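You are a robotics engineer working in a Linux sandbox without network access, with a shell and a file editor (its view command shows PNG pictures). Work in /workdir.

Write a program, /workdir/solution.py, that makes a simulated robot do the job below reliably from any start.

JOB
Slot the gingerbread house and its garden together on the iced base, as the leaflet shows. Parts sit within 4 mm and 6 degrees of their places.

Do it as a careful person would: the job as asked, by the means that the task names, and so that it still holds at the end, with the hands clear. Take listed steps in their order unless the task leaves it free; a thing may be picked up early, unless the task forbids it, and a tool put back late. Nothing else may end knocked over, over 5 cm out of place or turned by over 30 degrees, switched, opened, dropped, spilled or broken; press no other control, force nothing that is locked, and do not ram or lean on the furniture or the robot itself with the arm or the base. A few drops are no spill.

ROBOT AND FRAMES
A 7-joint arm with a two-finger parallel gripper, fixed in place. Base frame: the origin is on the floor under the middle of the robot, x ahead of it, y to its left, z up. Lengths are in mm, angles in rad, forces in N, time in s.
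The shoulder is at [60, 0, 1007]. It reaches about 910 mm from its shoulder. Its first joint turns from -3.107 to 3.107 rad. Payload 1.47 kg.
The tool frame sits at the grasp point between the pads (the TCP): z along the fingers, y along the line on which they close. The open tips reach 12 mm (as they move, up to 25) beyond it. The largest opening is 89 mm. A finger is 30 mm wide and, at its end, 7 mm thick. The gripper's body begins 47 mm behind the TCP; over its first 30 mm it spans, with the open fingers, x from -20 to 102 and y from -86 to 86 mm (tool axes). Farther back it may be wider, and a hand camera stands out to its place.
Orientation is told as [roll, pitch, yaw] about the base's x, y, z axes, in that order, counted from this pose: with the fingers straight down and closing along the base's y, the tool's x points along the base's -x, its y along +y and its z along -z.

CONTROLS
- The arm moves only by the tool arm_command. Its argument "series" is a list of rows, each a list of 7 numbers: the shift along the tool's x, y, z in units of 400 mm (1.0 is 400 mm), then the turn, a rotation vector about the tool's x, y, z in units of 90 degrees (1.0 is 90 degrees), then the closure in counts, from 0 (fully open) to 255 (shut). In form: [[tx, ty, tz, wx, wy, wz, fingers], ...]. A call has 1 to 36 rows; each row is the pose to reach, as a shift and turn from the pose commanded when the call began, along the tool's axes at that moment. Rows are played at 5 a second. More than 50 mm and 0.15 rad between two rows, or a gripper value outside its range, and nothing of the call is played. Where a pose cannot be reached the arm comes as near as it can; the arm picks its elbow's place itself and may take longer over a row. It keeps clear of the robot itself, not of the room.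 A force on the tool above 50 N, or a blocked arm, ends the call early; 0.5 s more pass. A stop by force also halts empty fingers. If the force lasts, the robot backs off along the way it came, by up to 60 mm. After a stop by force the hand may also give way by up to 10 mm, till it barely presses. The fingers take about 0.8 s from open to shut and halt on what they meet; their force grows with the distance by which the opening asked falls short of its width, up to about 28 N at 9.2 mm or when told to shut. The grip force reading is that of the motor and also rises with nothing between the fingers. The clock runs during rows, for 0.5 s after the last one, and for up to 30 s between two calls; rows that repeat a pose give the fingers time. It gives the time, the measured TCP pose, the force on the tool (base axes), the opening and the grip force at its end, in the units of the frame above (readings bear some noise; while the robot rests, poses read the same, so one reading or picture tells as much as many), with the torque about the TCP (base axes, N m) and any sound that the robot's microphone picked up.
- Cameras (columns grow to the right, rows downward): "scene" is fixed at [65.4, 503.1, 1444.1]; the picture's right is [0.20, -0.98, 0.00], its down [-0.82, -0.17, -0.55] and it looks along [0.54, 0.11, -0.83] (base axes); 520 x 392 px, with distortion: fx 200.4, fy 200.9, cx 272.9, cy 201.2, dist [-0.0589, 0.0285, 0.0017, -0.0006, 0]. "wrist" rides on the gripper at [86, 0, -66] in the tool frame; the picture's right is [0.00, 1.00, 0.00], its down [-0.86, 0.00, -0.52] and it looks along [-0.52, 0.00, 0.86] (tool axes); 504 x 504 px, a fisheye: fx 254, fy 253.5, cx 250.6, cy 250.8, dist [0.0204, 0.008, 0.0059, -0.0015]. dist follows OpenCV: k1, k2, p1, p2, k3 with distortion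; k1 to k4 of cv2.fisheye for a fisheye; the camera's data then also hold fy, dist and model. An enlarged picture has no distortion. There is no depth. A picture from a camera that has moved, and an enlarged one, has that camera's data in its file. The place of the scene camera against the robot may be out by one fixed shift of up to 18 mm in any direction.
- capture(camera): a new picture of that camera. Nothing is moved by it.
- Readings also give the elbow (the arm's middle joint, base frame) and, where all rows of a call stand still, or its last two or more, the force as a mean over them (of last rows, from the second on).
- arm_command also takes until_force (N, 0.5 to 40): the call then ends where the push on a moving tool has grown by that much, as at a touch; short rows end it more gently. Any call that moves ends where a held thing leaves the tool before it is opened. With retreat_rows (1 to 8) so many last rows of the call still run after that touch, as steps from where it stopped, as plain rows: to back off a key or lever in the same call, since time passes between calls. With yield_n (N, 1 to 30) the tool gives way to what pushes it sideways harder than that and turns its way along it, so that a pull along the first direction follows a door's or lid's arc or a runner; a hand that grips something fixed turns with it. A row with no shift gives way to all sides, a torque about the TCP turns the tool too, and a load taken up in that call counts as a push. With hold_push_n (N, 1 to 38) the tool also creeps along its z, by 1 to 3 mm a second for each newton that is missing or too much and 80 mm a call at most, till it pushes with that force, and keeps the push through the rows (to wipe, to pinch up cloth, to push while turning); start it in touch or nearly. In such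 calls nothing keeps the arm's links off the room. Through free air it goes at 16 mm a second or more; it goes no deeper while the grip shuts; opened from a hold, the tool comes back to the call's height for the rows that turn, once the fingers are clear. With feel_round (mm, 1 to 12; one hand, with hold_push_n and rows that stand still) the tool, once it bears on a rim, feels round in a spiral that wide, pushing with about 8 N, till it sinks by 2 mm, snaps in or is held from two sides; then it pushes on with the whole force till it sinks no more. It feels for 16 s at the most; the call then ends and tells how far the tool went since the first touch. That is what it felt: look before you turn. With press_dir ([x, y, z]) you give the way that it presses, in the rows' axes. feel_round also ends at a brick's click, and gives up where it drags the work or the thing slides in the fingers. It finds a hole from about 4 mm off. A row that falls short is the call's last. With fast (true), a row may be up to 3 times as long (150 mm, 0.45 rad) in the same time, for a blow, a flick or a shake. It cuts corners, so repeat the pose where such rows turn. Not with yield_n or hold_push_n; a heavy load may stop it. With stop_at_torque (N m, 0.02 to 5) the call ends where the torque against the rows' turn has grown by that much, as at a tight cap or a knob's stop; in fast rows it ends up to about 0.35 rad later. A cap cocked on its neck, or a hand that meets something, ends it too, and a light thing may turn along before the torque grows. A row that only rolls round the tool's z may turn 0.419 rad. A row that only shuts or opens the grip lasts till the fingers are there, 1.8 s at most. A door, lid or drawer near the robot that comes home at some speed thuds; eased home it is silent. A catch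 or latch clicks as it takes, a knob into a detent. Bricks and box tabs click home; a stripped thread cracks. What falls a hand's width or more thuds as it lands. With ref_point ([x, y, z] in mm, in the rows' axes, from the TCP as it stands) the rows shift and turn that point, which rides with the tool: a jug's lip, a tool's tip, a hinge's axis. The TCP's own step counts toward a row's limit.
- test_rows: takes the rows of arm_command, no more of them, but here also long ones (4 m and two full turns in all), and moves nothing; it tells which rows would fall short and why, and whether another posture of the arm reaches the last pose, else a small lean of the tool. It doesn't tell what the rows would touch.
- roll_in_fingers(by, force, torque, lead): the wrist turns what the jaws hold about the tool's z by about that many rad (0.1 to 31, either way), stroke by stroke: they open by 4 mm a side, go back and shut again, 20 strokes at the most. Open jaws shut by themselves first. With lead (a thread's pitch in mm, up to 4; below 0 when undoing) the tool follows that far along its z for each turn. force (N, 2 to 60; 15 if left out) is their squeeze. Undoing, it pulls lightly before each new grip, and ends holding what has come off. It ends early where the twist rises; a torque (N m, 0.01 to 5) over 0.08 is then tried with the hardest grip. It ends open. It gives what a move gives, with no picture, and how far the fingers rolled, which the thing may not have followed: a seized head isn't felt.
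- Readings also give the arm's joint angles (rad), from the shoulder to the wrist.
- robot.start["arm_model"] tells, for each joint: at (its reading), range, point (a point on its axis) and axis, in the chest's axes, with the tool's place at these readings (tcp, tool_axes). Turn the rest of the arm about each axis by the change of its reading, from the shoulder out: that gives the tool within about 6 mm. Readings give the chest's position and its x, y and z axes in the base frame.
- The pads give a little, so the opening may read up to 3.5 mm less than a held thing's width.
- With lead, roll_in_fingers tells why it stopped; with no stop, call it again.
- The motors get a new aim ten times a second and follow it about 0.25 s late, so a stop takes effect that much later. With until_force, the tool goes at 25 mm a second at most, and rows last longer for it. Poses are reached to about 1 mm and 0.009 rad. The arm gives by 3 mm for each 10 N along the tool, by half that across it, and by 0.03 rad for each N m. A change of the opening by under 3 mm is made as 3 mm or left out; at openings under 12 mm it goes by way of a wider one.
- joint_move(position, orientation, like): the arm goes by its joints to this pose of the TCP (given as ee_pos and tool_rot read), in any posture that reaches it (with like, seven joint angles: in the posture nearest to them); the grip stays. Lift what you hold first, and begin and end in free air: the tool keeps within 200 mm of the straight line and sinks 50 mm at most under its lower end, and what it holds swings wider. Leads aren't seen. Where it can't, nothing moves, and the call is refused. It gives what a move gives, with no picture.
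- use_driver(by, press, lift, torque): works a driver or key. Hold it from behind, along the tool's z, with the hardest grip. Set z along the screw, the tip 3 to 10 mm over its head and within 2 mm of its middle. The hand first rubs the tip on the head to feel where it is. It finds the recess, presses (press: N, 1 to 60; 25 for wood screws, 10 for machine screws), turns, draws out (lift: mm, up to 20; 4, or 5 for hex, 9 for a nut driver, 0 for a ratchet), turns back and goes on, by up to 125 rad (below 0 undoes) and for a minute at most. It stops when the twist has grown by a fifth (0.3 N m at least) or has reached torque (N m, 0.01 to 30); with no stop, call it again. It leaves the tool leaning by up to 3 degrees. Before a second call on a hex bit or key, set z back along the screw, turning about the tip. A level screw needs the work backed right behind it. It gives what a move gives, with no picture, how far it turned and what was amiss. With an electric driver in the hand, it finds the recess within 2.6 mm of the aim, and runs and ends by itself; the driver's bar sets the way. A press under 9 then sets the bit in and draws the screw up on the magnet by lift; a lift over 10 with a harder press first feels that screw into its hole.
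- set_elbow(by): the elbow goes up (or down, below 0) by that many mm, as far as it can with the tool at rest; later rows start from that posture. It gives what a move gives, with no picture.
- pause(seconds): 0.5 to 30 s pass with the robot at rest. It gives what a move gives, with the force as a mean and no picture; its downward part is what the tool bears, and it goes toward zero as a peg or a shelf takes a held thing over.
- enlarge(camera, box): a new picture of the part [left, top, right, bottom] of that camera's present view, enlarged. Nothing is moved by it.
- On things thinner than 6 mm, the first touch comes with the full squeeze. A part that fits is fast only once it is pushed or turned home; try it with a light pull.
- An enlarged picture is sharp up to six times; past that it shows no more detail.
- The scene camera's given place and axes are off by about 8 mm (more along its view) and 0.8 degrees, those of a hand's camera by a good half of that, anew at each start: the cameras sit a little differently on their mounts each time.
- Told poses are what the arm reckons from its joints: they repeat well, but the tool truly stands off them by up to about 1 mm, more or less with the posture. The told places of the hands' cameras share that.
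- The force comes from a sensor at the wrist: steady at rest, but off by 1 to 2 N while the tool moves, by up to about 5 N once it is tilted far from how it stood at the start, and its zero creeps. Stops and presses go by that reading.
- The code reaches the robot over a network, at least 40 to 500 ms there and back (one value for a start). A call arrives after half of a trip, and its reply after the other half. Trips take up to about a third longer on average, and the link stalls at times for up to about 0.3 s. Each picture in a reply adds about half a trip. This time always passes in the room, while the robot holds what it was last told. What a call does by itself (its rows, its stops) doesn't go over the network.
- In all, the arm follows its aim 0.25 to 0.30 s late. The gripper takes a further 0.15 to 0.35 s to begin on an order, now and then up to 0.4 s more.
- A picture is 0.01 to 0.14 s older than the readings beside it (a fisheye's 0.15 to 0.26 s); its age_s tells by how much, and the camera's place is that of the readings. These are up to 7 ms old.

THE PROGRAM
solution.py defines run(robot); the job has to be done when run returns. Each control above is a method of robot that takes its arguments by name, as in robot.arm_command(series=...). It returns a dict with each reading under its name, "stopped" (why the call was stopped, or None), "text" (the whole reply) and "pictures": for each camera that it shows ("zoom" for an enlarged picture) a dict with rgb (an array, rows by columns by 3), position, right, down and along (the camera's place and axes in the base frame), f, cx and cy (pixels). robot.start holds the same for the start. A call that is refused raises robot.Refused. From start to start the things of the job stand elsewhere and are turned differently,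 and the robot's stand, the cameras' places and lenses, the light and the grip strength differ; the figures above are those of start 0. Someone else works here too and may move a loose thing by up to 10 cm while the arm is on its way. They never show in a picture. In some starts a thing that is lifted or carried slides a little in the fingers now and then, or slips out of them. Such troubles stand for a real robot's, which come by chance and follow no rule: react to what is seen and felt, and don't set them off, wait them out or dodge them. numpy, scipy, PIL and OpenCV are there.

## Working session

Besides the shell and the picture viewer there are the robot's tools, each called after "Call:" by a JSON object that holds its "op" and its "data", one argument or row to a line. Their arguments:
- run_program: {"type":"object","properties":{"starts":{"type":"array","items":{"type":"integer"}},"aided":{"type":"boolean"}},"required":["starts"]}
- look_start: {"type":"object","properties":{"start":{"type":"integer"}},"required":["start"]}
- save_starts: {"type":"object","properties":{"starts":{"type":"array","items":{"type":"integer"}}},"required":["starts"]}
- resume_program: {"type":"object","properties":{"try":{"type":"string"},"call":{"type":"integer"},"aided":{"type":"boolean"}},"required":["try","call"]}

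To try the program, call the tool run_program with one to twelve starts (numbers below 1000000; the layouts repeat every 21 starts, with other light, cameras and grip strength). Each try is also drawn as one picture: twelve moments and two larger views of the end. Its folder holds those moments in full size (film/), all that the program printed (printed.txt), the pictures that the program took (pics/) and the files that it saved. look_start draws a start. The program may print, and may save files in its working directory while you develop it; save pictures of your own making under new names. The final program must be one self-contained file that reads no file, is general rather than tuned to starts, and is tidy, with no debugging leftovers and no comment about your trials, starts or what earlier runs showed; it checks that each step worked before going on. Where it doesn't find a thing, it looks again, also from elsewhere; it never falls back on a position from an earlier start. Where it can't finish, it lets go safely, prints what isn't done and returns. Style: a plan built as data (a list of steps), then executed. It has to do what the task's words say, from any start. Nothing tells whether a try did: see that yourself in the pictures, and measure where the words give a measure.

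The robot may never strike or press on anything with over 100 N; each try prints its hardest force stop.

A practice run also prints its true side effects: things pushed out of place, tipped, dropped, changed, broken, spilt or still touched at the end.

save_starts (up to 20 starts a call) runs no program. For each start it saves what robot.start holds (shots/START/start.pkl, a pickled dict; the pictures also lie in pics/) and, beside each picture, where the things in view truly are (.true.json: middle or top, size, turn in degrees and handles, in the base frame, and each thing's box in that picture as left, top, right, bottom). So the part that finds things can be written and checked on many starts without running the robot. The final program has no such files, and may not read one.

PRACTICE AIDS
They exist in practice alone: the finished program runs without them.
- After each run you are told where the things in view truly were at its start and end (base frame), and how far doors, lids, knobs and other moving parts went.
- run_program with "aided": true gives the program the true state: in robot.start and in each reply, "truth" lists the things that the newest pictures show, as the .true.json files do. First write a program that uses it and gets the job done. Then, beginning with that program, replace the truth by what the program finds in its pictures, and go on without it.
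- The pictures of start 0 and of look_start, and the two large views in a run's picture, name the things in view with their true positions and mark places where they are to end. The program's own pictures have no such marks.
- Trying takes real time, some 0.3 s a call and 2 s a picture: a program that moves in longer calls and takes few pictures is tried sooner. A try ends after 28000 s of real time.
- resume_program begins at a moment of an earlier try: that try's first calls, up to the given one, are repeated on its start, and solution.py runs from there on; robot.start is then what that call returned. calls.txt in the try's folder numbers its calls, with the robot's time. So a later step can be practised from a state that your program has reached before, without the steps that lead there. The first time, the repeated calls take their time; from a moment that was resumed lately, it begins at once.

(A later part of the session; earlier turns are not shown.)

```bash
cd /workdir; cat src/70_scene.py
```

```text
# ---------------------------------------------------------------------------------------------
# Looking, and getting about
# ---------------------------------------------------------------------------------------------

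class Eyes:
    """Takes the pictures."""

    def __init__(self, robot, arm):
        self.robot, self.arm, self.wide = robot, arm, robot.start["pictures"]
        self.told_mount = inverse(arm.pose) @ told_pose(self.wide["wrist"])
        self.cameras = {"wrist": Camera(self.told_mount), "scene": Camera(np.eye(4))}
        for name, camera in self.cameras.items():
            camera.gains = grey_gains(self.wide[name]["rgb"])

    def view(self, name, picture):
        carrier = Frame(self.arm.pose if name == "wrist" else told_pose(picture))
        shape = hand(round(self.arm.opening))[name == "scene"]
        return View(picture, self.cameras[name], carrier, Body("hand", shape, self.arm.pose))

    def look(self, name, points=None):
        """A view from that camera, enlarged round the points where they are in sight."""
        wide = self.view(name, self.wide[name])
        places = np.zeros((0, 2)) if points is None else wide.project(points)
        places = places[wide.shows(places, 0)]
        if len(places):
            size = int(np.clip(np.ptp(places, axis=0).max(), 84, 300))
            corner = np.clip((places.min(0) + places.max(0) - size) / 2, 0, (wide.width - size, wide.height - size))
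            left, top = corner.astype(int).tolist()
            picture = self.robot.enlarge(camera=name, box=[left, top, left + size, top + size])["pictures"]["zoom"]
        else:
            picture = self.robot.capture(camera=name)["pictures"][name]
        if name == "wrist":
            self.arm.sighted(told_pose(picture) @ inverse(self.told_mount))
        return self.view(name, picture)


def around(body, margin):
    """The corners of a box round the body."""
    return carry(body.pose, list(product(*zip(body.shape.low - margin, body.shape.high + margin))))


def side_in_sight(part, lenses, bodies):
    """How much of a part's side can be seen from each of the lenses' places."""
    points = carry(part.pose, part.shape.points[::len(part.shape.points) // 24 + 1])
    sights = unit(lenses[:, None] - points)
    rays = points[:, None] + sights[:, :, None] * np.arange(5, 125, 5)[:, None]
    size = part.shape.high - part.shape.low
    seen = np.abs(sights @ part.pose[:3, :2]) @ unit(size[1::-1])
    for body in bodies:
        if body is not part and body.shape.distance(carry(inverse(body.pose), points), 90).min() < 90:
            seen *= body.shape.distance(carry(inverse(body.pose), rays), 1).min(-1) > 0
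    return seen.mean(1)


class Mover:
    """Takes the hand, and what it holds, from place to place without touching anything."""

    ROOM = 16.0
    LENS = np.array([86.0, 0.0, -66.0])
    UNSEEN = (Body("loose things", TABLE, shift(z=TABLE_HEIGHT + 52)),)

    def __init__(self, arm, bodies):
        self.arm, self.kinematics, self.bodies = arm, arm.kinematics, bodies

    def room(self, poses, cap=ROOM, also=()):
        arm, poses = self.arm, np.reshape(poses, (-1, 4, 4))
        others = [body for body in self.bodies if not body.rides_on(arm.tool)] + list(also)
        moving = [(hand(round(arm.opening))[1], np.eye(4))]
        moving += [(body.shape, inverse(arm.pose) @ body.pose) for body in self.bodies if body.rides_on(arm.tool)]
        return np.min([clearance(shape, poses @ T, others, cap) for shape, T in moving], 0)

    def passable(self, poses, room):
        steps = np.array(steps_through(poses, 12, 0.08))
        return self.kinematics.strain(steps).max() < np.inf and self.room(steps, room + 0.1).min() >= room

    def ways_out(self, T):
        """Poses in free air to which a straight move leads from the pose, with their distances."""
        room = min(6, self.room(T)[0]) - 1
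        for lift, pull in product((0, 35, 70, 110, 160, 230), (0, 60, 140)):
            way = shift(*(lift * Z - pull * self.kinematics.outward(T[:3, 3]))) @ T
            if self.kinematics.strain(way) < np.inf and self.room(way, also=self.UNSEEN)[0] >= self.ROOM:
                if lift + pull == 0 or self.kinematics.stretch(T) > 640 or self.passable([T, way], room):
                    yield lift + 1.5 * pull, way

    def route(self, goal):
        arm = self.arm
        (posture,), (awkward,) = self.kinematics.postures(goal)
        if awkward == np.inf:
            raise Trouble("a pose is out of reach")
        windings, (distance, angle) = arm.windings(goal, posture), apart(arm.pose, goal)
        if distance < 130 and angle < 0.5 and not windings:
            if self.passable([arm.pose, goal], min(6, *self.room([arm.pose, goal])) - 1.5):
                return [goal]
        pairs = product(self.ways_out(arm.pose), self.ways_out(goal))
        for (_, out), (_, back) in sorted(pairs, key=lambda pair: pair[0][0] + pair[1][0]):
            sweep = arm.sweep(out, back, windings)
            if self.passable(sweep, self.ROOM - 1):
                return sweep + [goal]
        raise Trouble("no way is free")

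    def travel(self, goal):
        for _ in range(2):
            if self.kinematics.swivel(self.arm.joints) > 0.35:
                self.arm.raise_elbow()
            if self.arm.follow(self.route(goal)):
                return
            if self.arm.stopped:
                break
        raise Trouble("the arm didn't get through")

    def vantages(self, point, distances, part=None):
        """Goes to one pose after another from which the hand camera sees the point, each from a new side.

        With a part, it prefers poses that show the part's side.
        """
        outward, used = bearing(self.kinematics.outward(point)), []
        leans = [(0, 0), (40, 0), (55, 0)] + [(25, towards) for towards in range(0, 360, 60)]
        turns = np.array([tool_turn(outward + yaw * DEG, lean * DEG, outward + towards * DEG)
                          for yaw in range(-140, 141, 35) for lean, towards in leans])
        sights = unit([(-0.18, 0, 1)] + ([(-0.3, -0.8, 1), (-0.3, 0.8, 1)] if part else []))

        def angles(A, B):
            return np.arccos(np.clip((np.einsum("kij,ij->k", A[:, :3, :3], B[:3, :3]) - 1) / 2, -1, 1))

        for distance in distances:
            poses = np.concatenate([shift(*point) @ turns @ shift(*-self.LENS - distance * sight) for sight in sights])
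            lenses = carry_many(poses, self.LENS[None])[:, 0]
            costs = self.kinematics.postures(poses)[1] + 0.5 * leaning(poses) + 0.3 * angles(poses, self.arm.pose)
            for T, lens in used:
                costs += 2 * ramp(-angles(poses, T), -1.6, 0) + 3 * ramp(unit(lenses - point) @ unit(lens - point), 0.8, 1)
            if part:
                costs -= 7 * side_in_sight(part, lenses, self.bodies)
            costs[self.room(poses, 30) < 30] = np.inf
            for k in np.argsort(costs)[:min(6, np.isfinite(costs).sum())]:
                try:
                    self.travel(poses[k])
                except Trouble:
                    continue
                used.append((poses[k], lenses[k]))
                yield
                break

    def overview(self, heading, lean):
        """Goes high up, to look over the table in that direction."""
        shoulder = self.kinematics.points[1] * (1, 1, 0)
        T = shift(*shoulder) @ turn(Z, heading) @ shift(330 + 160 * lean, 0, TABLE_HEIGHT + 370) @ tool_turn(0, lean)
        if self.arm.pose[2, 3] < TABLE_HEIGHT + 340:
            with suppress(Trouble):
                return self.travel(T)
        if not self.arm.jump(T, self.kinematics.postures(T)[0][0]):
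            self.travel(T)


# ---------------------------------------------------------------------------------------------
# Keeping track of where things are
# ---------------------------------------------------------------------------------------------

# Each board's shape, its marks while nothing has been taken from it, and those that last.
BOARDS = {"base": (BASE, BASE_MARKS, BASE_MARKS), "rack": (RACK, FULL_RACK_MARKS, RACK_MARKS),
          "tray": (TRAY, FULL_TRAY_MARKS, TRAY_MARKS)}
ON_TABLE = freedom((5, 5, 0.03), (0.03, 0.03, 1.5))
JUST_MEASURED = freedom((1.5, 1.5, 0.03), (0.03, 0.03, 0.4))
UNDER_HAND = freedom((5, 5, 1), (0.15, 0.15, 1.5))


class Scene:
    """Finds the things on the table and measures them."""

    def __init__(self, eyes, mover):
        self.eyes, self.mover, self.bodies = eyes, mover, mover.bodies
        self.table = Body("table", TABLE, shift(z=TABLE_HEIGHT))
        self.boards = {name: Body(name, shape, np.eye(4)) for name, (shape, *_) in BOARDS.items()}
        self.base, self.leaflet = self.boards["base"], Body("leaflet", LEAFLET, np.eye(4))
        self.parts = [Part(step, step.stock, self.boards[step.board]) if step.board else Part(step, np.eye(4))
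                      for step in PLAN]
        self.bodies.append(self.table)
        self.surveyed = False

    def load(self, board):
        return [board] + [part for part in self.parts if part.parent is board]

    def know(self, *bodies):
        self.bodies += [body for body in bodies if body not in self.bodies]

    def forget(self, body):
        self.bodies[:] = [other for other in self.bodies if other is not body]

    def fit(self, views, bodies, free, reach, priors=None):
        """A fit in which boards lie level on the table, and the fixed camera may be a little off."""
        level = {board: spot(*board.position[:2], self.table.position[2] - board.shape.low[2], bearing(board.pose[:, 0]))
                 for board in self.boards.values() if board in free}
        fixed = self.eyes.cameras["scene"]
        if any(view.camera is fixed for view in views):
            free = {fixed: freedom(1.5, 0.02)} | free
        return Fit(views, bodies, free, self.bodies, reach, level | (priors or {}))

    def look_over(self, turns, lean=25):
        """Wide views of the table from high up, round the direction of the base."""
        heading, views = bearing(self.mover.kinematics.outward(self.base.position)), []
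        for angle in turns:
            with suppress(Trouble):
                self.mover.overview(np.clip(heading + angle * DEG, -2, 2), lean * DEG)
            views.append(self.eyes.look("wrist"))
        return views

    def survey(self):
        """Finds the boards and the leaflet, and calibrates both cameras on them."""
        eyes, height = self.eyes, self.table.position[2]
        first = [eyes.view(name, picture) for name, picture in eyes.wide.items()]
        self.base.local = max((vote([view], BASE_MARKS, height) for view in first), key=lambda found: found[0])[1]
        views = self.look_over((0,), 50) + self.look_over((40, 0, -40))
        for board in self.boards.values():
            self.guess_board(board, views)
            self.know(*self.load(board))
        self.leaflet.local = vote(views, LEAFLET_MARKS, height, 100, 6)[1]
        if clearance(LEAFLET, self.leaflet.pose, self.boards.values(), 5)[0] > -5:
            self.know(self.leaflet)
        for board in self.boards.values():
            self.find_board(board, self.calibrate if board is self.base else self.measure_board)
        self.calibrate_fixed_camera()
        self.surveyed = True
        return views

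    def guess_board(self, board, views):
        _, at_first, lasting = BOARDS[board.name]
        pattern, near = (lasting, board.pose) if self.surveyed else (at_first, None)
        board.local = vote(views, pattern, self.table.position[2], near=near)[1] @ shift(z=BOARD)

    def find_board(self, board, measure):
        """Measures a board where it should be; if it isn't there, looks for it, farther round each time."""
        last = board.local
        for turns in ((), (0, 40, -40), (80, 20, -20, -80), (120, 60, -60, -120)):
            if turns:
                self.guess_board(board, self.look_over(turns))
            if measure(board):
                return
            board.local = last
        raise Trouble(f"the {board.name} isn't to be seen")

    def calibrate(self, base):
        """Measures the base from several sides, and with it the hand camera's mount and colour cast."""
        camera, views, fit = self.eyes.cameras["wrist"], [], None
        for _ in self.mover.vantages(base.position, (320, 220, 220, 220)):
            views.append(self.eyes.look("wrist", around(base, 10)))
            if len(views) == 1:
                self.balance(views[0])
                if self.fit(views, [base], {base: freedom(10, (0.5, 0.5, 3))}, 14).support(base)[1] < 0.5:
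                    return False
        if len(views) > 2:
            fit = self.fit(views, [base], {base: freedom(10, (0.05, 0.05, 3)), camera: freedom(5, 0.6)}, 10,
                           {camera: self.eyes.told_mount})
            self.table.local = shift(z=base.position[2] + BASE.low[2])
        return fit is not None and fit.support(base)[1] > 0.6

    def balance(self, view):
        """Sets a camera's gains so that the icing on the base is white."""
        cells = np.array(list(product(range(-120, 121, 4), range(-100, 101, 4), [0])))
        places = view.project(carry(self.base.pose, cells))
        columns, rows = places[view.shows(places)].astype(int).T
        if len(rows) > 200:
            view.camera.gains = grey_gains(view.picture["rgb"][rows, columns])
            view.balance()

    def calibrate_fixed_camera(self):
        camera = self.eyes.cameras["scene"]
        views = [self.eyes.look("scene", around(board, 25)) for board in self.boards.values()]
        self.balance(views[0])
        for view in views:
            view.balance()
        seen, guessed = vote(views[:1], BASE_MARKS, self.table.position[2])
        offset = self.base.position - guessed[:3, 3] - BOARD * Z
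        if seen > 0.5 and np.linalg.norm(offset) < 50:
            camera.local = shift(*(offset @ views[0].pose[:3, :3]))
        bodies = [body for board in self.boards.values() for body in self.load(board)]
        self.fit(views, bodies, {camera: freedom(15, 1)}, 14, {camera: np.eye(4)})

    def measure_board(self, board):
        """Measures a board and what stands on it from above. Tells whether it is there."""
        for _ in self.mover.vantages(carry(board.pose, board.shape.centre), (320, 260)):
            view = self.eyes.look("wrist", around(board, 20))
            fit = self.fit([view], self.load(board), {board: freedom((10, 10, 1.5), (0.15, 0.15, 3))}, 16)
            found, shares = np.array([fit.support(body) for body in self.load(board)]).T
            if (found[0] > 80 and shares[0] > 0.65) or found.sum() > 0.5 * (found / (shares + 1e-9)).sum() + 20:
                return True
        return False

    def measure(self, part, closely):
        """Measures a part where it should be, or from afar its board. Tells whether it is there."""
        board = part.parent
        view = self.eyes.look("wrist", around(part, 90 if board and not closely else 30))
        if not board:
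            part.put(part.pose, Frame(shift(*part.middle)))
            fit = self.fit([view], [part], {part.parent: ON_TABLE}, 6 if closely else 10)
        elif closely:
            fit = self.fit([view], self.load(board), {part: part.kind.play, board: JUST_MEASURED}, 3.5)
        else:
            fit = self.fit([view], self.load(board), {board: ON_TABLE}, 10)
        found = fit.finds(part) or (board and not closely and fit.finds(board))
        if not found:
            fit.undo()
        part.put(part.pose, board)
        return found

    def measure_held(self, part, place, least_slip=None):
        """Measures how the part lies in the fingers, and the board under it. Tells whether the board is there.

        The hand camera judges heights poorly. So the part is taken to sit as deep in the fingers as it
        did, unless both cameras together show that it has slid by more than least_slip.
        """
        board, goal, hold = place.parent, Body("", part.shape, place.goal()), part.parent
        near = [body for body in self.load(board)[1:] if np.linalg.norm(body.position - goal.position) < 110]
        view = self.eyes.look("wrist", np.r_[around(part, 8), around(goal, 20)])

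        def fitted(views, slid, reach):
            free = {board: UNDER_HAND, hold: hold.play(slid)} | {body: freedom(0.5, 0.3) for body in near}
            fit = self.fit(views, [board, part] + near, free, reach, {hold: hold.likeliest()})
            found = any(fit.finds(body) for body in [board] + near)
            fit.undo(near if found else free)
            return fit, found

        if least_slip:
            fit, _ = fitted([view, self.eyes.look("scene", around(goal, 70))], True, 8)
            slip = between(fit.before[hold], hold.local)
            if not fit.finds(part) or max(abs(slip[2]), 140 * abs(slip[4])) < least_slip:
                hold.local = fit.before[hold]
        fit, found = fitted([view], False, 5)
        if part.kind is CANES:
            self.count_stripes(view, part, fit.before[hold])
        hold.measured |= found
        return found

    def count_stripes(self, view, cane, before):
        """Finds the tilt of a held cane. Its stripes look alike, so the fit starts from several."""
        hold, results = cane.parent, []
        start = before @ shift(y=between(before, hold.local)[1])
        for angle in (0, 3, -3, 6, -6):
            hold.local = start @ turn(Y, angle * DEG)
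            fit = self.fit([view], [cane], {hold: freedom((1.5, 0.05, 0.02), (0.15, 3, 0.15))}, 2.5, {hold: start})
            results.append((fit.support(cane)[0] * (1 - 0.01 * abs(angle)), hold.local))
        hold.local = max(results, key=lambda result: result[0])[1]

    def examine(self, part, from_here=False):
        """Measures a part from two sides. Tells whether it is about where it should be."""
        points, board = around(part, 25), part.parent
        views = [self.eyes.look("wrist", points)] if from_here else []
        for _ in self.mover.vantages(points.mean(0), [200] * (2 - len(views)), part):
            views.append(self.eyes.look("wrist", points))
        free = {part: part.kind.misfit if board else freedom(3, 5)}
        if board:
            free |= {board: ON_TABLE} | {view.carrier: freedom(0.5, 0.12) for view in views}
        fit = self.fit(views, self.load(board) if board else [part], free, 6)
        if not fit.finds(part):
            fit.undo()
            return False
        if not board:
            self.lay_level(part)
        if part.kind is SNOWMEN:
            self.find_nose(part, views)
        return True

    def floors(self):
        return self.table.position[2] + np.array([0, BOARD, -BASE.low[2]])

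    def lay_level(self, part):
        """Takes a part that is seen all but at rest on the table or on a board to lie just so."""
        ups = [part.pose[:3, :3] @ rest[2, :3] for rest in part.kind.rests]
        up, middle = max(ups, key=lambda up: up[2]), part.middle
        if up[2] > np.cos(4 * DEG):
            T = stood(part.shape, turn(np.cross(up, Z), 1) @ pose(part.pose[:3, :3]))
            ground = [self.table] + list(self.boards.values())
            for floor in self.floors():
                there = shift(*middle[:2], floor) @ T
                if abs(carry(there, part.shape.centre)[2] - middle[2]) < 3:
                    if abs(clearance(part.shape, there, ground, 1)[0]) < 0.5:
                        return part.put(there)

    def find(self, part, views=()):
        """Finds a part that isn't where it should be."""
        self.forget(part)
        tried = []
        for point in self.hunches(part, views):
            if sum(np.linalg.norm(point - other) < 30 for other in tried) < 2:
                tried.append(point)
                if self.identify(part, point):
                    return
        raise Trouble(f"the {part.name} isn't to be seen")

    def hunches(self, part, views):
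        """Where to look for a part: wherever something stands out, and on the boards.

        With no views to start from, the part was seen before, and the search spreads from there.
        """
        height, last = self.table.position[2] + 28, None if views else part.middle[:2]
        if not views:
            yield np.r_[last, height]
        for turns in ((0, 40, -40), (20, -20, -65, 65), (0, 45, 90, -45, -90)):
            points = list(self.oddities(views or self.look_over(turns), height)[:4])
            points += [np.r_[carry(board.pose, board.shape.centre)[:2], height] for board in self.boards.values()]
            yield from points if last is None else sorted(points, key=lambda point: np.linalg.norm(point[:2] - last))
            views = ()

    def oddities(self, views, height):
        """Points within reach where the views show something unknown on the table, the plainest first."""
        known, cells = [body for body in self.bodies if body is not self.table], plane(height)
        busy, seen = sum(corners_and_curves(view, view.cover(known + [view.hand], 4) | view.cover(
            [body for body in known if body is self.leaflet], 20), height) for view in views)
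        reach = np.linalg.norm((cells - self.mover.kinematics.points[1])[..., :2], axis=-1)
        score = busy / (seen + 1) * (reach > 250) * (reach < 950)
        for body in known:
            if body.parent is None:
                margin = 28 if body is self.leaflet else 8
                score *= body.shape.distance(carry(inverse(body.pose), cells - 18 * Z), 30) > margin
        peaks = (score == maximum_filter(score, 19)) & (score > 0.03)
        return cells[peaks][np.argsort(-score[peaks])]

    def identify(self, part, point):
        """Looks from several sides whether the part is near the point, and measures how it lies.

        Where something like it shows, but not how it lies, it looks again, at that thing's side.
        """
        views = []
        for count in (3, 2, 2):
            box, vantages = point + np.c_[rectangle(230, 230), np.zeros(4)], self.mover.vantages(
                point, [240] * count, part if views else None)
            views = views[-2:] + [self.eyes.look("wrist", box) for _ in vantages]
            likely, fits = self.recognise(part, point, views) if len(views) > 1 else (False, False)
            if fits:
                self.know(part)
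                if part.kind is SNOWMEN:
                    self.find_nose(part, views)
                if self.examine(part):
                    return True
                self.forget(part)
            if not (likely or fits):
                return False
            point = part.middle
        return False

    def recognise(self, part, point, views):
        """Tells whether the views show something like the part, and whether its outline fits; if so, puts it there."""
        known = [body for body in self.bodies if body is not self.table]
        ghost, middle = Body(part.name, part.shape, np.eye(4)), shift(*part.shape.centre)

        def tried(T):
            ghost.put(T, Frame(T @ middle))
            fit = Fit(views, [ghost], {ghost.parent: freedom(4, 6)}, self.bodies + [ghost], 4)
            found, share = fit.support(ghost)
            adrift = ramp(abs(clearance(part.shape, ghost.pose, self.bodies, 10)[0]), 2.5, 8)
            found *= all(np.mean(body.shape.distance(carry(inverse(body.pose) @ ghost.pose, part.shape.points)) < 1) < 0.6
                         for body in known if isinstance(body, Part))
            return found * share ** 2 * (1 - 0.8 * adrift), found > 30 and share > 0.55, ghost.pose

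        def best(results):
            return max(results, key=lambda result: result[0])

        sheets = [Sheet(view, part.shape, point, known) for view in views]
        poses = np.array(likely_poses(sheets, part.kind, point, self.floors()[:2]))
        agreement = sum(sheet.agreement(poses) for sheet in sheets)
        first = best(map(tried, poses))
        flips = Rotation.create_group("O" if part.kind is CHIMNEYS else "D2").as_matrix()
        _, fits, T = best([first] + [tried(first[2] @ middle @ pose(R) @ inverse(middle)) for R in flips])
        likely = agreement.max() > 0.3
        if fits or likely:
            part.put(T if fits else poses[agreement.argmax()])
        return likely, fits

    def find_nose(self, snowman, views):
        """Turns the snowman about his axis to where the views show his nose. Tells whether they do."""
        angles, nose = np.arange(0, 360, 1.5) * DEG, np.array([(0, -y, 38) for y in (12.2, 13.2, 14.2)])
        points = carry_many(snowman.pose @ np.array([turn(Z, angle) for angle in angles]), nose)
        score = np.zeros(len(angles))
        for view in views:
            depth, _ = view.trace(points[:, 1], [Body("", Shape(*SNOWMAN.solids[:-1]), snowman.pose)])
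            clear = depth > np.linalg.norm(points[:, 1] - view.pose[:3, 3], axis=1)
            score += clear * likeness(ORANGE, view.sample(view.project(points))).mean(1)
        score = gaussian_filter1d(score, 2.5, mode="wrap")
        if score.max() > 0.25:
            snowman.local = snowman.local @ turn(Z, angles[score.argmax()])
        return score.max() > 0.25
```

```bash
cd /workdir; cat src/50_arm.py src/65_grips.py
```

```text
# ---------------------------------------------------------------------------------------------
# The arm
# ---------------------------------------------------------------------------------------------

FINGERS_DOWN = pose(np.diag([-1.0, 1.0, -1.0]))


class Trouble(Exception):
    """A step didn't go as planned."""


class Kinematics:
    """Forward and inverse kinematics, for many postures at once."""

    def __init__(self, start):
        model = start["arm_model"]
        chest = pose(np.array(start["chest axes"]).T, start["chest position"])
        self.zero = np.array(model["at"])
        self.low, self.high = np.array(model["range"]).T + [[0.15], [-0.15]]
        self.low[0], self.high[0] = -2.3, 2.3
        self.points = carry(chest, model["point"])
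        self.axes = unit(np.array(model["axis"]) @ chest[:3, :3].T)
        self.tool = pose(Rotation.from_matrix(chest[:3, :3] @ np.array(model["tool_axes"]).T).as_matrix(),
                         carry(chest, model["tcp"]))

    def forward(self, joints):
        turns = Rotation.from_rotvec((self.axes * (joints - self.zero)[..., None]).reshape(-1, 3))
        turns = turns.as_matrix().reshape(-1, 7, 3, 3)
        R, t = np.tile(np.eye(3), (len(joints), 1, 1)), np.zeros((len(joints), 3))
        points, axes = [], []
        for k in range(7):
            points.append(R @ self.points[k] + t)
            axes.append(R @ self.axes[k])
            R = R @ turns[:, k]
            t = points[-1] - R @ self.points[k]
        return R @ self.tool[:3, 3] + t, R @ self.tool[:3, :3], np.stack(points, 1), np.stack(axes, 1)

    def solve(self, poses, joints):
        """Postures for the poses, found from the given ones, and by how much each misses."""
        for k in range(30):
            tcp, axes_of_tool, points, axes = self.forward(joints)
            turns = Rotation.from_matrix(poses[:, :3, :3] @ axes_of_tool.transpose(0, 2, 1)).as_rotvec()
            error = np.concatenate([poses[:, :3, 3] - tcp, 200 * turns], 1)
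            miss = np.linalg.norm(error, axis=1)
            loose = ((joints > self.low) & (joints < self.high)) | (k % 4 == 0)
            J = np.concatenate([np.cross(axes, tcp[:, None] - points), 200 * axes], 2)
            J *= (loose * (1, 1, 0.3, 1, 1, 1, 1))[..., None]
            damped = J.transpose(0, 2, 1) @ J + (20 + 5 * miss)[:, None, None] * np.eye(6)
            step = (J @ np.linalg.solve(damped, error[..., None]))[..., 0] * (1, 1, 0.3, 1, 1, 1, 1)
            step *= np.minimum(1, 0.6 / (np.abs(step).max(1, keepdims=True) + 1e-9))
            joints = np.clip(joints + step, self.low, self.high)
        return joints, miss

    def outward(self, point):
        return unit((point - self.points[1]) * (1, 1, 0))

    def swivel(self, joints):
        """How far the elbow is swung away from its highest place."""
        shoulder, elbow, wrist = self.forward(joints[None])[2][0, 1::2]
        upright, arm = (unit(np.cross(wrist - shoulder, v)) for v in (Z, elbow - shoulder))
        return np.arccos(np.clip(upright @ arm, -1, 1))

    def stretch(self, poses):
        """How far the wrist has to be from the shoulder, at least, for each pose."""
        wrist = carry(inverse(self.tool), self.points[5])
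        shoulder = ((self.points[1] - poses[..., :3, 3])[..., None, :] @ poses[..., :3, :3])[..., 0, :]
        return np.hypot(np.linalg.norm(shoulder[..., :2], axis=-1) - np.hypot(*wrist[:2]), shoulder[..., 2] - wrist[2])

    def strain(self, poses):
        """What it costs to reach that far: infinite where out of reach."""
        stretch = self.stretch(poses)
        return np.where(stretch < 642, 4 * ramp(stretch, 610, 645) ** 2, np.inf)

    def postures(self, poses):
        """The elbow-up posture for each pose, and how awkward it is: infinite where out of reach."""
        poses = np.reshape(poses, (-1, 4, 4))
        seeds = np.tile([0, 0.3, 0, 1.6, 0, 1.2, 0], (len(poses), 3, 1))
        seeds[..., 0] = bearing(self.outward(poses[:, :3, 3]).T)[:, None]
        seeds[..., 6] = (-2.1, 0, 2.1)
        joints, miss = self.solve(poses.repeat(3, 0), seeds.reshape(-1, 7))
        awkward = (2 * ramp(np.abs(joints[:, 6]), 2.5, 2.9) + 3 * ramp(-joints[:, 5], -0.6, -0.2)
                   + 2 * ramp(np.abs(joints[:, 4]), 1.0, 2.0) + joints[:, 2] ** 2)
        awkward = np.where(miss < 2, awkward, np.inf).reshape(-1, 3) + self.strain(poses)[:, None]
        return joints.reshape(-1, 3, 7)[np.arange(len(poses)), awkward.argmin(1)], awkward.min(1)


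def tool_turn(yaw, lean=0.0, towards=0.0):
    """The tool with its camera side to the bearing yaw and its fingers leaning towards another."""
    return turn((np.sin(towards), -np.cos(towards), 0), lean) @ turn(Z, yaw + np.pi) @ FINGERS_DOWN


def yaw_and_lean(T):
    """Splits the tool's turn into a yaw and a lean that follows it, as a rotation vector."""
    lean = unit(np.cross(-Z, T[:3, 2])) * np.arccos(np.clip(-T[2, 2], -1, 1))
    return bearing((turn(lean, -1) @ T)[:3, 0]), lean


def steps_through(poses, step, swing):
    """The poses after the first, filled in and thinned out to even steps of at most that size."""
    moves = np.array([between(A, B) for A, B in zip(poses, poses[1:])])
    sizes = np.maximum(np.linalg.norm(moves[:, :3], axis=1) / step, np.linalg.norm(moves[:, 3:], axis=1) / swing)
    ends = np.cumsum(sizes + 1e-9)
    steps = []
    for along in np.linspace(0, ends[-1], int(np.ceil(ends[-1])) + 1)[1:]:
        k = min(np.searchsorted(ends, along), len(ends) - 1)
        steps.append(poses[k] @ twist(moves[k] * (1 - (ends[k] - along) / (sizes[k] + 1e-9))))
    return steps


class Arm:
    """Commands the robot and keeps its latest readings.

    Rows count from the pose last commanded, about which the readings scatter. That pose, the aim,
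    is reckoned from the rows sent and from the mean of the readings since the last long move. The
    hand camera's pictures tell the tool's pose a little differently, and all poses go by them.
    """

    def __init__(self, robot):
        self.robot, self.kinematics, self.tool = robot, Kinematics(robot.start), Frame(np.eye(4))
        self.offset = np.eye(4)
        self.take(robot.start)
        self.closure = self.counts(self.opening)

    @property
    def pose(self):
        return self.tool.local

    def take(self, reply, aim=None):
        angles, position = reply["tool_rot"], reply["ee_pos"]
        self.reading = pose(Rotation.from_euler("xyz", angles).as_matrix(), position) @ FINGERS_DOWN
        self.tool.local = self.reading @ self.offset
        self.wrench = np.array([reply["ft_force"], 1000 * np.array(reply["ft_torque"])])
        self.joints, self.opening = np.array(reply["joint angles"]), reply["gripper_width"]
        self.stopped, self.holds = reply.get("stopped"), reply["grip_force"] > 1 and self.opening > 3
        if aim is None or self.stopped or apart(aim, self.aim)[0] > 20 or apart(aim, self.pose)[0] > 2:
            self.aim, self.readings = self.pose, 1
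        else:
            self.readings = min(self.readings + 1, 4)
            self.aim = aim @ twist(between(aim, self.pose) / self.readings)

    def sighted(self, T):
        """Takes up the tool's pose as a picture tells it."""
        offset = inverse(self.reading) @ T
        self.aim, self.offset, self.tool.local = self.aim @ inverse(self.offset) @ offset, offset, T

    @staticmethod
    def counts(opening):
        return int(np.interp(opening, [0, 22.4, 30, 47.3, 88.8], [255, 190, 170, 120, 0]))

    def send(self, poses, **options):
        """One call with a row for each pose. Tells whether nothing stopped it."""
        scale = np.r_[[400] * 3, [np.pi / 2] * 3]
        rows = [(between(self.aim, T) / scale).tolist() + [self.closure] for T in poses]
        self.take(self.robot.arm_command(series=rows, **options), poses[-1])
        return not self.stopped

    def follow(self, poses, step=36.0, swing=0.12, **options):
        """Goes through the poses and comes to rest. Tells whether it got to the last one."""
        poses = list(poses)
        while poses:
            poses = steps_through([self.aim] + poses, step, swing)
            far = [apart(self.aim, T)[1] > 2.6 or apart(self.aim, T)[0] > 395 for T in poses[:34]] + [True]
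            rows, poses = poses[:far.index(True)], poses[far.index(True):]
            if not self.send(rows + rows[-1:] * (0 if poses else 2), **options):
                return False
            if apart(self.pose, rows[-1])[0] > 8:
                return False
        return True

    def settle(self, T, away):
        """Goes to a pose close by. The arm ignores tiny steps, so it comes to it from a little way off."""
        aside = shift(*(2.5 * away)) @ T @ turn(T[:3, :3].T @ away, 1.25 * DEG)
        return self.send(steps_through([self.aim, aside], 8, 0.05) + [aside, T, T, T])

    def fingers(self, opening):
        self.closure = self.counts(opening)
        aim, readings = self.aim, self.readings
        if self.send([aim]):
            self.aim, self.readings = aim, readings

    def raise_elbow(self):
        try:
            self.take(self.robot.set_elbow(by=300))
        except self.robot.Refused:
            pass

    def jump(self, T, joints):
        """Goes to the pose by the joints. Tells whether it got there."""
        angles = Rotation.from_matrix((T @ FINGERS_DOWN)[:3, :3]).as_euler("xyz")
        try:
            self.take(self.robot.joint_move(position=T[:3, 3].tolist(), orientation=angles.tolist(),
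                                            like=joints.tolist()))
        except self.robot.Refused:
            return False
        return apart(self.pose, T)[0] < 5

    def sweep(self, start, goal, windings):
        """Poses round the robot from the start to the goal, with whole turns added to the tool's yaw."""
        centre = self.kinematics.points[1] * (1, 1, 0)
        ends = []
        for T in (start, goal):
            x, y, z = T[:3, 3] - centre
            yaw, lean = yaw_and_lean(T)
            ends.append([np.hypot(x, y), np.arctan2(y, x), z, yaw, *lean])
        ends[1][3] = ends[0][3] + wrap(ends[1][3] - ends[0][3]) + 2 * np.pi * windings
        return [spot(*(centre + (radius * np.cos(angle), radius * np.sin(angle), z))) @ turn(lean, 1) @ tool_turn(yaw)
                for radius, angle, z, yaw, *lean in np.linspace(*ends, 25)]

    def windings(self, goal, joints):
        """The whole turns to add to the tool's yaw, so that the wrist ends as in that posture."""
        tcp, axes, _, _ = self.kinematics.forward(np.linspace(self.joints, joints, 30))
        yaws = np.unwrap([yaw_and_lean(pose(R, p))[0] for R, p in zip(axes, tcp)])
        return round((yaws[-1] - yaws[0] - wrap(yaw_and_lean(goal)[0] - yaw_and_lean(self.pose)[0])) / (2 * np.pi))


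# ---------------------------------------------------------------------------------------------
# Choosing a grip
# ---------------------------------------------------------------------------------------------

# A transfer: the tool's pose on the part, the part's width there, and the place to which it is to go.
Transfer = namedtuple("Transfer", "grip width place cost")

STANDOFF = 45.0
PAD = 15.0


def gap_for(width):
    """The opening with which the fingers pass a part of that width."""
    return int(min(89, width + 10))


def grip_costs(shape, poses, pinch):
    """How poorly the pads hold a shape from each of the tool's poses: infinite where they can't."""
    cell, width = 1.5 if pinch.skims else 3, pinch.width
    pads = np.array(list(product(np.arange(cell / 2 - PAD, PAD, cell), (-0.5, 0.5), -np.arange(cell / 3, 38, cell))))
    points = pads * (1, width, 1) + Z * fingertip(width)
    touched = carry_many(poses, points)
    gaps = shape.distance(touched)
    touch = (gaps < 1.0) * (1 if pinch.skims else ramp(-pads[:, 2], -1, 12))
    area = cell ** 2 * np.minimum(touch[:, pads[:, 1] < 0].sum(1), touch[:, pads[:, 1] > 0].sum(1))
    share = touch / (touch.sum(1, keepdims=True) + 1e-9)
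    lever = np.abs((share * touched[..., 0]).sum(1) - shape.points[:, 0].mean())
    part = carry_many(np.linalg.inv(poses), shape.points[::8])
    unfit = (hand(gap_for(width))[1].distance(part).min(1) < 1) | (gaps.min(1) < -0.6) | (area < 4 * cell)
    return (2 * np.log(900 / np.clip(area, 1, 900)) + lever / 20 + np.abs(share @ points[:, 0]) / 15
            + 1.5 * ramp(-part[..., 0].mean(1), 0, 15) + np.where(unfit, np.inf, 0))


def approaches(shape, pinch):
    """The tool's poses, in the part's frame, that make the pinch."""
    point, axis, width = pinch[:3]
    if pinch.skims:
        frames = [pose(np.c_[np.cross(side * axis, down), side * axis, down], point + (shape.high[1] - 0.5 + more) * down)
                  for side in (1, -1) for down in (Y, -Y) for more in (0, 5)]
        leans = [shift(x) @ turn(Y, angle * DEG) @ shift(np.sign(angle) * PAD)
                 for angle in range(-65, 66, 5) if abs(angle) > 10 for x in (-2, 0, 2)]
        moves = leans + [shift(x) for x in (-10.5, -5, 0, 5, 10.5)]
    else:
        across = unit(np.cross(axis, -Z if abs(axis[2]) < 0.9 else X))
        frames = [pose(np.c_[side * across, side * axis, np.cross(across, axis)], point) for side in (1, -1)]
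        bites = [(0, 12)] if width < 10 else list(product((-10, -5, 0, 5, 10), (2, 5, 8, 12, 16, 20)))
        moves = [turn(Y, angle * DEG) @ shift(-offset, 0, bite) for angle in range(0, 360, 10) for offset, bite in bites]
    return (np.array(frames)[:, None] @ np.array(moves) @ shift(z=-fingertip(width))).reshape(-1, 4, 4)


@lru_cache(maxsize=None)
def grips_of(kind):
    """Every way to hold a part: the tool's poses in the part's frame, the widths and the costs."""
    found = []
    for pinch in kind.pinches:
        poses = approaches(kind.shape, pinch)
        costs = pinch.cost + grip_costs(kind.shape, poses, pinch)
        found.append([column[costs < np.inf] for column in (poses, np.full(len(poses), float(pinch.width)), costs)])
    return [np.concatenate(column) for column in zip(*found)]


def lean_of(poses):
    return np.arccos(np.clip(-poses[..., 2, 2], -1, 1))


def leaning(poses):
    """What it costs to lean the hand so."""
    return np.where(lean_of(poses) < 66 * DEG, (lean_of(poses) / (32 * DEG)) ** 2, np.inf)


def crowding(room):
    """What it costs to pass things with so little room."""
    return np.where(room < 1.5, np.inf, 3 * ramp(-room, -6, -1.5) ** 2)


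def stubbing(poses, width, bodies, least):
    """Infinite where a fingertip would have less than that room as it closes on that width."""
    corners = np.array(list(product((-PAD, 0, PAD), (-1, 1), (0, -10))))
    tips = carry_many(poses, np.concatenate([corners * (1, opening / 2 + 4, 1) + Z * fingertip(opening)
                                             for opening in (width, gap_for(width))]))
    middle, stubbed = tips.mean((0, 1)), np.zeros(len(poses), bool)
    for body in bodies:
        if body.shape.distance(carry(inverse(body.pose), [middle]), 200)[0] < 200:
            stubbed |= body.shape.distance(carry(inverse(body.pose), tips), 2).min(1) < least
    return np.where(stubbed, np.inf, 0)


def choose_transfer(kinematics, part, places, scenery):
    """The best grip that takes the part from where it is to one of the places, or None.

    At a part that lies loose the fingertips may all but touch the ground.
    """
    grips, widths, own_costs = grips_of(part.kind)
    others, alone = [body for body in scenery if body is not part], [Body("", part.shape, np.eye(4))]
    best = Transfer(None, None, None, np.inf)
    for place, width in product(places, np.unique(widths)):
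        fingers = hand(gap_for(width))[1]
        ends, loose = (part.pose, place.goal()), (part.parent is None, place.parent is None)
        raised = (shift(z=25) @ part.pose, place.goal(level=place.entry + 10))
        eased = [shift(z=3 * lies) @ T for T, lies in zip(ends, loose)]
        quick = [lambda g: sum(leaning(T @ g) for T in ends),
                 lambda g: sum(np.maximum(kinematics.strain(T @ g), kinematics.strain(U @ g))
                               for T, U in zip(ends, raised))]
        quick += [lambda g, T=T, lies=lies: stubbing(T @ g, width, others, 0 if lies else 1.5)
                  for T, lies in zip(ends, loose)]
        thorough = [lambda g: crowding(3 * clearance(fingers, g, alone, 2))]
        thorough += [lambda g, T=T: crowding(clearance(fingers, T @ g, others, 6)) for T in eased]
        thorough += [lambda g, T=T: kinematics.postures(T @ g)[1] - kinematics.strain(T @ g) for T in ends]
        thorough += [lambda g, T=T, back=back: crowding(2 * clearance(fingers, T @ g @ shift(z=-back), others, 3))
                     for T in ends for back in (STANDOFF / 2, STANDOFF)]
        costs = own_costs.copy()

        def sift(rest, checks):
            for check in checks:
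                if len(rest):
                    costs[rest] += check(grips[rest])
                    rest = rest[costs[rest] < best.cost]
            return rest[np.argsort(costs[rest])]

        hopeful = sift(np.flatnonzero((widths == width) & (costs < best.cost)), quick)[:1500]
        for batch in np.array_split(hopeful, len(hopeful) // 25 + 1):
            for k in sift(batch[costs[batch] < best.cost], thorough)[:1]:
                best = Transfer(grips[k], width, place, costs[k])
    return best if best.cost < np.inf else None


class Planner:
    """Chooses where a part goes next: to its place or, where no grip suits both ends, somewhere on the way."""

    DETOUR = 5.0

    def __init__(self, scene):
        self.scene, self.base, self.kinematics = scene, scene.base, scene.mover.kinematics

    def best(self, part, places):
        others = [body for body in self.scene.bodies if body is not part]
        return choose_transfer(self.kinematics, part, places, others)

    def is_free(self, part, place):
        others = [other for other in self.scene.parts if other is not part and other in self.scene.bodies]
        return clearance(part.shape, place.goal(), others, 4)[0] > 3

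    def own_places(self, part, turns):
        step = part.step
        return [Place(self.base.pose @ step.place @ T, self.base, step.entry, part.kind.window) for T in turns]

    def spare_places(self, part):
        """Where the part can stand to be gripped anew: in a spare slot, or turned round in its own hole."""
        if part.kind in (SNOWMEN, CANES):
            places = self.own_places(part, [turn(Z, angle * DEG) for angle in range(30, 360, 30)])
        else:
            places = [Place(self.base.pose @ slot @ T, self.base, DEPTH, (4, 0.5), stood(part.shape, stance))
                      for slot, T, stance in product(SPARE_SLOTS, EITHER_WAY, part.kind.stances)]
        return [place for place in places if self.is_free(part, place)]

    def onward(self, part):
        """The best transfer to the part's place or to a spare one."""
        direct = self.best(part, self.own_places(part, part.kind.symmetries))
        if part.parent is None and not (direct and direct.cost < self.DETOUR):
            spare = self.best(part, self.spare_places(part))
            if spare and not (direct and direct.cost < spare.cost + self.DETOUR):
                return spare
        return direct

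    def clearings(self, part):
        """Points on the boards with room for the part, the roomiest first."""
        others = [body for body in self.scene.bodies if body is not part and isinstance(body, Part)]
        points = np.concatenate([carry(board.pose, [
            (x, y, 0) for x, y in product(*np.linspace(board.shape.low + 40, board.shape.high - 40, 9).T[:2])])
            for board in self.scene.boards.values()])
        room = np.min([body.shape.distance(carry(inverse(body.pose), points + 5 * Z), 20)
                       + ramp(np.linalg.norm(points - body.middle, axis=1) - body.shape.radius, 0, 100) * 100
                       for body in others], 0)
        score = room - 0.1 * np.linalg.norm(points - part.middle, axis=1) - 0.3 * np.abs(
            np.linalg.norm(points[:, :2] - self.kinematics.points[1, :2], axis=1) - 480)
        chosen = []
        for point in points[np.argsort(-score)]:
            if all(np.linalg.norm(point - other) > 70 for other in chosen):
                chosen.append(point)
        return chosen[:6]

    def aside(self, part):
        """A transfer that lays the part down somewhere clear, so that it can go on from there."""
        fallback = None
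        for point, rest in product(self.clearings(part), part.kind.rests):
            inward = bearing(-self.kinematics.outward(point))
            top = rest[:3, 0 if part.kind is WALLS else 2]
            for angle in (0, 30, -30, 60, -60, 90, -90, 180):
                place = Place(spot(*point, inward - bearing(top) + angle * DEG), None, 0, stance=stood(part.shape, rest))
                transfer = self.is_free(part, place) and self.best(part, [place])
                if transfer and self.would_go_on(part, place):
                    return transfer
                fallback = fallback or transfer
        return fallback

    def would_go_on(self, part, place):
        before = part.local, part.parent
        part.put(place.goal())
        transfer = self.onward(part)
        part.local, part.parent = before
        return transfer is not None

    def next_transfer(self, part):
        transfer = self.onward(part) or self.aside(part)
        if not transfer:
            raise Trouble(f"no grip suits the {part.name}")
        return transfer
```

```bash
cd /workdir; cat dev/hooks.py dev/x16.py dev/log.sh dev/mkresume.py; ls runs | tail -8; ls dev
```

```text
# ---- development hooks ----
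import pickle, traceback, time as _time
np.set_printoptions(precision=2, suppress=True, linewidth=200)
DEV = dict(n=0, t=0.0, truth={}, log=open('dev.log', 'w'))
def LOG(*a):
    print('%6.1f' % DEV['t'], *a, file=DEV['log'], flush=True)
def dg(s): return np.r_[s[:3], s[3:] / DEG]
def _draw(view, outlines):
    im = np.ascontiguousarray(view.picture['rgb'][..., ::-1]).copy()
    for o in outlines:
        if o.view is not view: continue
        u = view.project(carry(o.body.pose, o.points)); m = o.matched()
        for p, g in zip(u, m):
            cv2.circle(im, tuple(np.clip(np.round(p * 4), -9999, 9999).astype(int).tolist()), 4, (255, 255, 0) if g > .3 else (255, 0, 255), -1, cv2.LINE_AA, 2)
    return cv2.resize(im, (504, 504 * im.shape[0] // im.shape[1]))
_fit = Fit.__init__
def _fit2(self, views, bodies, free, scenery, reach, priors=None):
    before = {f: f.local for f in free}; t0 = _time.process_time()
    DEV['n'] += 1
    _fit(self, views, bodies, free, scenery, reach, priors)
    ims = [_draw(v, self.outlines) for v in views[:4]]; h = max(i.shape[0] for i in ims)
    cv2.imwrite('fit%03d.jpg' % DEV['n'], np.hstack([np.pad(i, ((0, h - i.shape[0]), (0, 0), (0, 0))) for i in ims]), [1, 88])
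    sup = ' '.join('%s %d/%.2f' % (b.name.replace(' ', '_'), *self.support(b)) for b in bodies if self.support(b)[0] > 0 or b in free or b.parent in free and type(b.parent) is Hold)
    LOG('  fit%03d' % DEV['n'], '%.1fs' % (_time.process_time() - t0), sup[:230])
    for f in list(free)[:3]:
        LOG('       ', getattr(f, 'name', type(f).__name__), dg(between(before[f], f.local)), ('IH %s sd %s' % (dg(between(f.first, f.local)), dg(self.spread(f)))) if type(f) is Hold else '')
Fit.__init__ = _fit2
_vote = vote
def vote(views, pattern, *a, **k):
    s, T = _vote(views, pattern, *a, **k); LOG('  vote', len(views), len(pattern), '%.2f' % s, T[:2, 3], '%.0f' % (bearing(T[:, 0]) / DEG)); return s, T
_take = Arm.take
def _take2(self, reply, aim=None):
    DEV['t'] = reply['t']; DEV['reply'] = reply; _take(self, reply, aim)
    if self.stopped: LOG('  STOP', str(self.stopped)[:70], reply['ft_force'], 'w', self.opening)
    elif aim is not None and apart(aim, self.pose)[0] > 3: LOG('  SHORT', dg(between(aim, self.pose)), self.joints, reply['text'][-150:].replace('\n', ' '))
Arm.take = _take2
_choose = choose_transfer
def choose_transfer(k, part, *a):
    t0 = _time.process_time(); tr = _choose(k, part, *a)
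    LOG('  grip', None if tr is None else (tr.grip[:3, 3].round(), tr.grip[:3, 0].round(1), 'lean %.0f %.0f cost %.1f' % (lean_of(part.pose @ tr.grip) / DEG, lean_of(tr.place.goal() @ tr.grip) / DEG, tr.cost), 'w', tr.width, 'to', carry(inverse(DEV['B'].base.pose), tr.place.position).round()), '%.1fs' % (_time.process_time() - t0)); return tr
def _wrap(cls, name, after=None):
    f = getattr(cls, name)
    def g(self, *a, **k):
        r = f(self, *a, **k); after(self, a, k, r); return r
    setattr(cls, name, g)
def _held(arm):
    B = DEV['B']
    for p in B.scene.parts:
        if p.rides_on(arm.tool):
            return min((dg(between(B.base.pose @ p.step.place @ y, p.pose)) for y in p.kind.symmetries), key=lambda s: abs(s[3:]).max())
_wrap(Arm, 'follow', lambda s, a, k, r: k.get('until_force') and LOG('  guarded', r, _held(s), DEV['reply']['ft_force']))
_wrap(Arm, 'settle', lambda s, a, k, r: LOG('  settle', _held(s)))
_wrap(Arm, 'fingers', lambda s, a, k, r: s.holds and LOG('  closed', s.opening, 'F', DEV['reply']['grip_force'], 'joints', s.joints))
_wrap(Scene, 'measure_held', lambda s, a, k, r: LOG('  held', _held(s.mover.arm), 'IH', dg(between(a[0].parent.first, a[0].parent.local)).round(1), 'w', s.mover.arm.opening, _truth(a[0])))
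_wrap(Scene, 'examine', lambda s, a, k, r: LOG('  examined', r, min((dg(between(s.base.pose @ a[0].step.place @ y, a[0].pose)) for y in a[0].kind.symmetries), key=lambda s: abs(s[3:]).max()).round(1), _truth(a[0])))
_wrap(Scene, 'oddities', lambda s, a, k, r: LOG('  oddities', np.round(r[:6]).tolist()))
_wrap(Scene, 'recognise', lambda s, a, k, r: LOG('  RECOGNISE', r, a[1].round(), a[0].middle.round(1), a[0].pose[2, :3], _truth(a[0])))
_wrap(Builder, 'way_up', lambda s, a, k, r: LOG('  way_up', r))
_wrap(Scene, 'find_nose', lambda s, a, k, r: LOG('  nose', r, a[0].position, a[0].pose[:3, 2], '%.1f' % (bearing(a[0].pose[:, 0]) / DEG)))
_wrap(Builder, 'drag', lambda s, a, k, r: LOG('  dragged, off goal', dg(between(a[1], a[0].pose))))
_wrap(Insertion, 'probe', lambda s, a, k, r: LOG('  PROBE', a[0], 'at', dg(s.error()), 'F', r[0], 'end %.1f' % s.far_end(*r)))
_route = Mover.route
def _route2(self, goal):
    t0 = _time.process_time(); r = _route(self, goal)
    if len(r) > 1: LOG('  route', (r[0][:3, 3] - self.arm.pose[:3, 3]).round(), (r[-2][:3, 3] - goal[:3, 3]).round(), '%.1fs' % (_time.process_time() - t0))
    return r
Mover.route = _route2
_move = Builder.achieve
def _move2(self, part, *a):
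    if self.sits(part): return _move(self, part, *a)
    LOG('MOVE', part.name); r = _move(self, part, *a)
    LOG('DONE', part.name, min((dg(between(self.base.pose @ part.step.place @ y, part.pose)) for y in part.kind.symmetries), key=lambda s: abs(s[3:]).max())); return r
Builder.achieve = _move2
_trouble = Trouble.__init__
def _trouble2(self, *a):
    LOG('TROUBLE', *a); _trouble(self, *a)
Trouble.__init__ = _trouble2
_init = Builder.__init__
def _init2(self, robot): DEV['B'] = self; _init(self, robot)
Builder.__init__ = _init2
_run = run
def run(robot):
    try: _run(robot)
    except Exception as e:
        LOG(traceback.format_exc()); print('EXC', repr(e))
_elbow = Arm.raise_elbow
def _elbow2(self):
    q, t = self.joints, DEV['t']; _elbow(self); LOG('  elbow', q, self.joints, '%.1fs' % (DEV['t'] - t))
Arm.raise_elbow = _elbow2
_wrap(Arm, 'jump', lambda s, a, k, r: LOG('  jump', r, s.joints))
def pack(v): return dict(pic=v.picture, cam='wrist' if v.camera is DEV['B'].scene.eyes.cameras['wrist'] else 'scene', carrier=v.carrier.local, hand=v.hand.local, w=round(DEV['B'].arm.opening))
DEV['looks'] = []
def _look_after(s, a, k, v):
    B = DEV['B']
    DEV['looks'].append(dict(cam=a[0], carrier=v.carrier.local, hand=v.hand.local, w=round(s.arm.opening), t=DEV['t'], fit=DEV['n'] + 1, camlocal=v.camera.local, gains=v.camera.gains,
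                             bodies=[(b.name, b.pose, getattr(b.parent, 'name', None if b.parent is None else 'held')) for b in B.scene.bodies]))
    pickle.dump(DEV['looks'], open('looks.pkl', 'wb'))
_wrap(Eyes, 'look', _look_after)

def _truth(p):
    """the true middle in the part's believed frame, and true yaw and tilt"""
    c = carry(p.pose, p.shape.centre); key = p.name.split()[-1]
    ts = [x for x in DEV['truth'] if key in x['name'] and np.linalg.norm(np.array(x['centre']) - c) < 30]
    if not ts: return ''
    x = min(ts, key=lambda x: np.linalg.norm(np.array(x['centre']) - c))
    return 'TRUE %s yaw %.1f tilt %s' % (carry(inverse(p.pose), x['centre']).round(1) - p.shape.centre.round(1), (x['yaw'] - bearing(p.pose[:, 0]) / DEG + 90) % 180 - 90, x['tilt'])
class _Spy:
    def __init__(s, r): s.r = r
    def note(s, x): DEV['truth'] = x.get('truth', []) + [t for t in DEV['truth'] if DEV.get('tt') == DEV['t']]; DEV['tt'] = DEV['t']; return x
    def capture(s, **k): return s.note(s.r.capture(**k))
    def enlarge(s, **k): return s.note(s.r.enlarge(**k))
_wrap(Eyes, '__init__', lambda s, a, k, r: setattr(s, 'robot', _Spy(s.robot)))
_wrap(Scene, 'measure', lambda s, a, k, r: LOG('  measured', r, _truth(a[0])))

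# ---- resuming ----
DEV['calls'] = 0; DEV['states'] = []
class _Robot:
    def __init__(s, r):
        s._r, s.start, s.Refused = r, dict(r.start), r.Refused
        if 'STATE' in globals():
            s.start.update(STATE['start']); DEV['calls'] = STATE['call']
            s.start['pictures'] = {k: s.capture(camera=k)['pictures'][k] for k in ('scene', 'wrist')}
    def __getattr__(s, name):
        f = getattr(s._r, name)
        def g(**k):
            DEV['calls'] += 1; r = f(**k)
            if 'sound' in r['text'].lower() or 'hear' in r['text'].lower(): LOG('  SOUND', [l for l in r['text'].split('\n') if 'sound' in l.lower() or 'hear' in l.lower()])
            return r
        return g
_run2 = run
def run(robot): _run2(_Robot(robot))
def _dump(B):
    s = B.arm.robot.start
    DEV['states'].append(dict(t=DEV['t'], call=DEV['calls'], start={k: s[k] for k in ('arm_model', 'chest axes', 'chest position')},
        cams={k: (c.local, c.gains) for k, c in B.scene.eyes.cameras.items()},
        bodies=[(b.name, b.pose, getattr(b.parent, 'name', None)) for b in B.scene.bodies]))
    pickle.dump(DEV['states'], open('states.pkl', 'wb'))
_move3 = Builder.achieve
def _move4(self, part, *a):
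    if not self.sits(part): _dump(self)
    return _move3(self, part, *a)
Builder.achieve = _move4
def _restore(self):
    sc = self.scene; named = {b.name: b for b in sc.parts + list(sc.boards.values()) + [sc.table, sc.leaflet]}
    for k, (T, g) in STATE['cams'].items(): sc.eyes.cameras[k].local, sc.eyes.cameras[k].gains = T, g
    for n, T, p in STATE['bodies']: named[n].put(T)
    for n, T, p in STATE['bodies']:
        named[n].put(T, named.get(p)); sc.know(named[n])
if 'STATE' in globals(): Builder.prepare = _restore

def _build(self):
    self.prepare(); P=self.scene.parts
    for k in ORDER: self.achieve(P[k])
    for k in ORDER: self.inspect(P[k])
Builder.build=_build
ORDER=(13,14,15,16,9,11)
#!/bin/bash
# log.sh run [pattern]
grep -v '^ *[0-9.]* \{8\}' /workdir/runs/$1/dev.log | grep -E "${2:-MOVE|DONE|TROUBLE|STOP|SHORT|Error|examined|nose|dragged|line }" | cut -c1-${3:-150}
"""mkresume.py RUN t [RUN t ...]: writes dev/_state.py with the believed state at the first look after time t; prints the call to resume from"""
exec(open('/workdir/dev/S.py').read())
import base64
run,t=sys.argv[1],float(sys.argv[2])
start=run.split('start')[1]
if os.path.exists(f'/workdir/runs/{run}/states.pkl'):
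    S=min(pickle.load(open(f'/workdir/runs/{run}/states.pkl','rb')),key=lambda s:abs(s['t']-t))
else:
    L=looks(run); k=max(k for k,l in enumerate(L) if l['t']<=t+0.05)
    s0=pickle.load(open(f'/workdir/shots/{start}/start.pkl','rb'))
    cams={l['cam']:(l['camlocal'],l['gains']) for l in L[:k+2]}
    calls=[l.split() for l in open(f'/workdir/runs/{run}/calls.txt')]
    S=dict(t=t,bodies=L[k+1]['bodies'],cams=cams,start={k:s0[k] for k in ('arm_model','chest axes','chest position')},call=max(int(c[0]) for c in calls if float(c[1])<=t+0.05))
open('/workdir/dev/_state.py','w').write('import pickle, base64\nSTATE = pickle.loads(base64.b64decode(%r))\n'%base64.b64encode(pickle.dumps(S)))
print('resume at call',S['call'],'t',S['t'])
024_start0
025_start0
025_start8
026_start4
026_start8
027_start8
028_start8
029_start8
S.py
_state.py
ba0.py
ed.py
hooks.py
kin.py
lay.py
lib0.py
log.sh
mkresume.py
t1.py
t10.py
t11.py
t12.py
t13.py
t14.py
t15.py
t16.py
t17.py
t18.py
t19.py
t2.py
t20.py
t21.py
t3.py
t4.py
t5.py
t6.py
t7.py
t8.py
t9.py
util.py
x1.py
x10.py
x11.py
x12.py
x13.py
x14.py
x15.py
x16.py
x2.py
x3.py
x4.py
x5.py
x6.py
x7.py
x8.py
x9.py
xh.py
```

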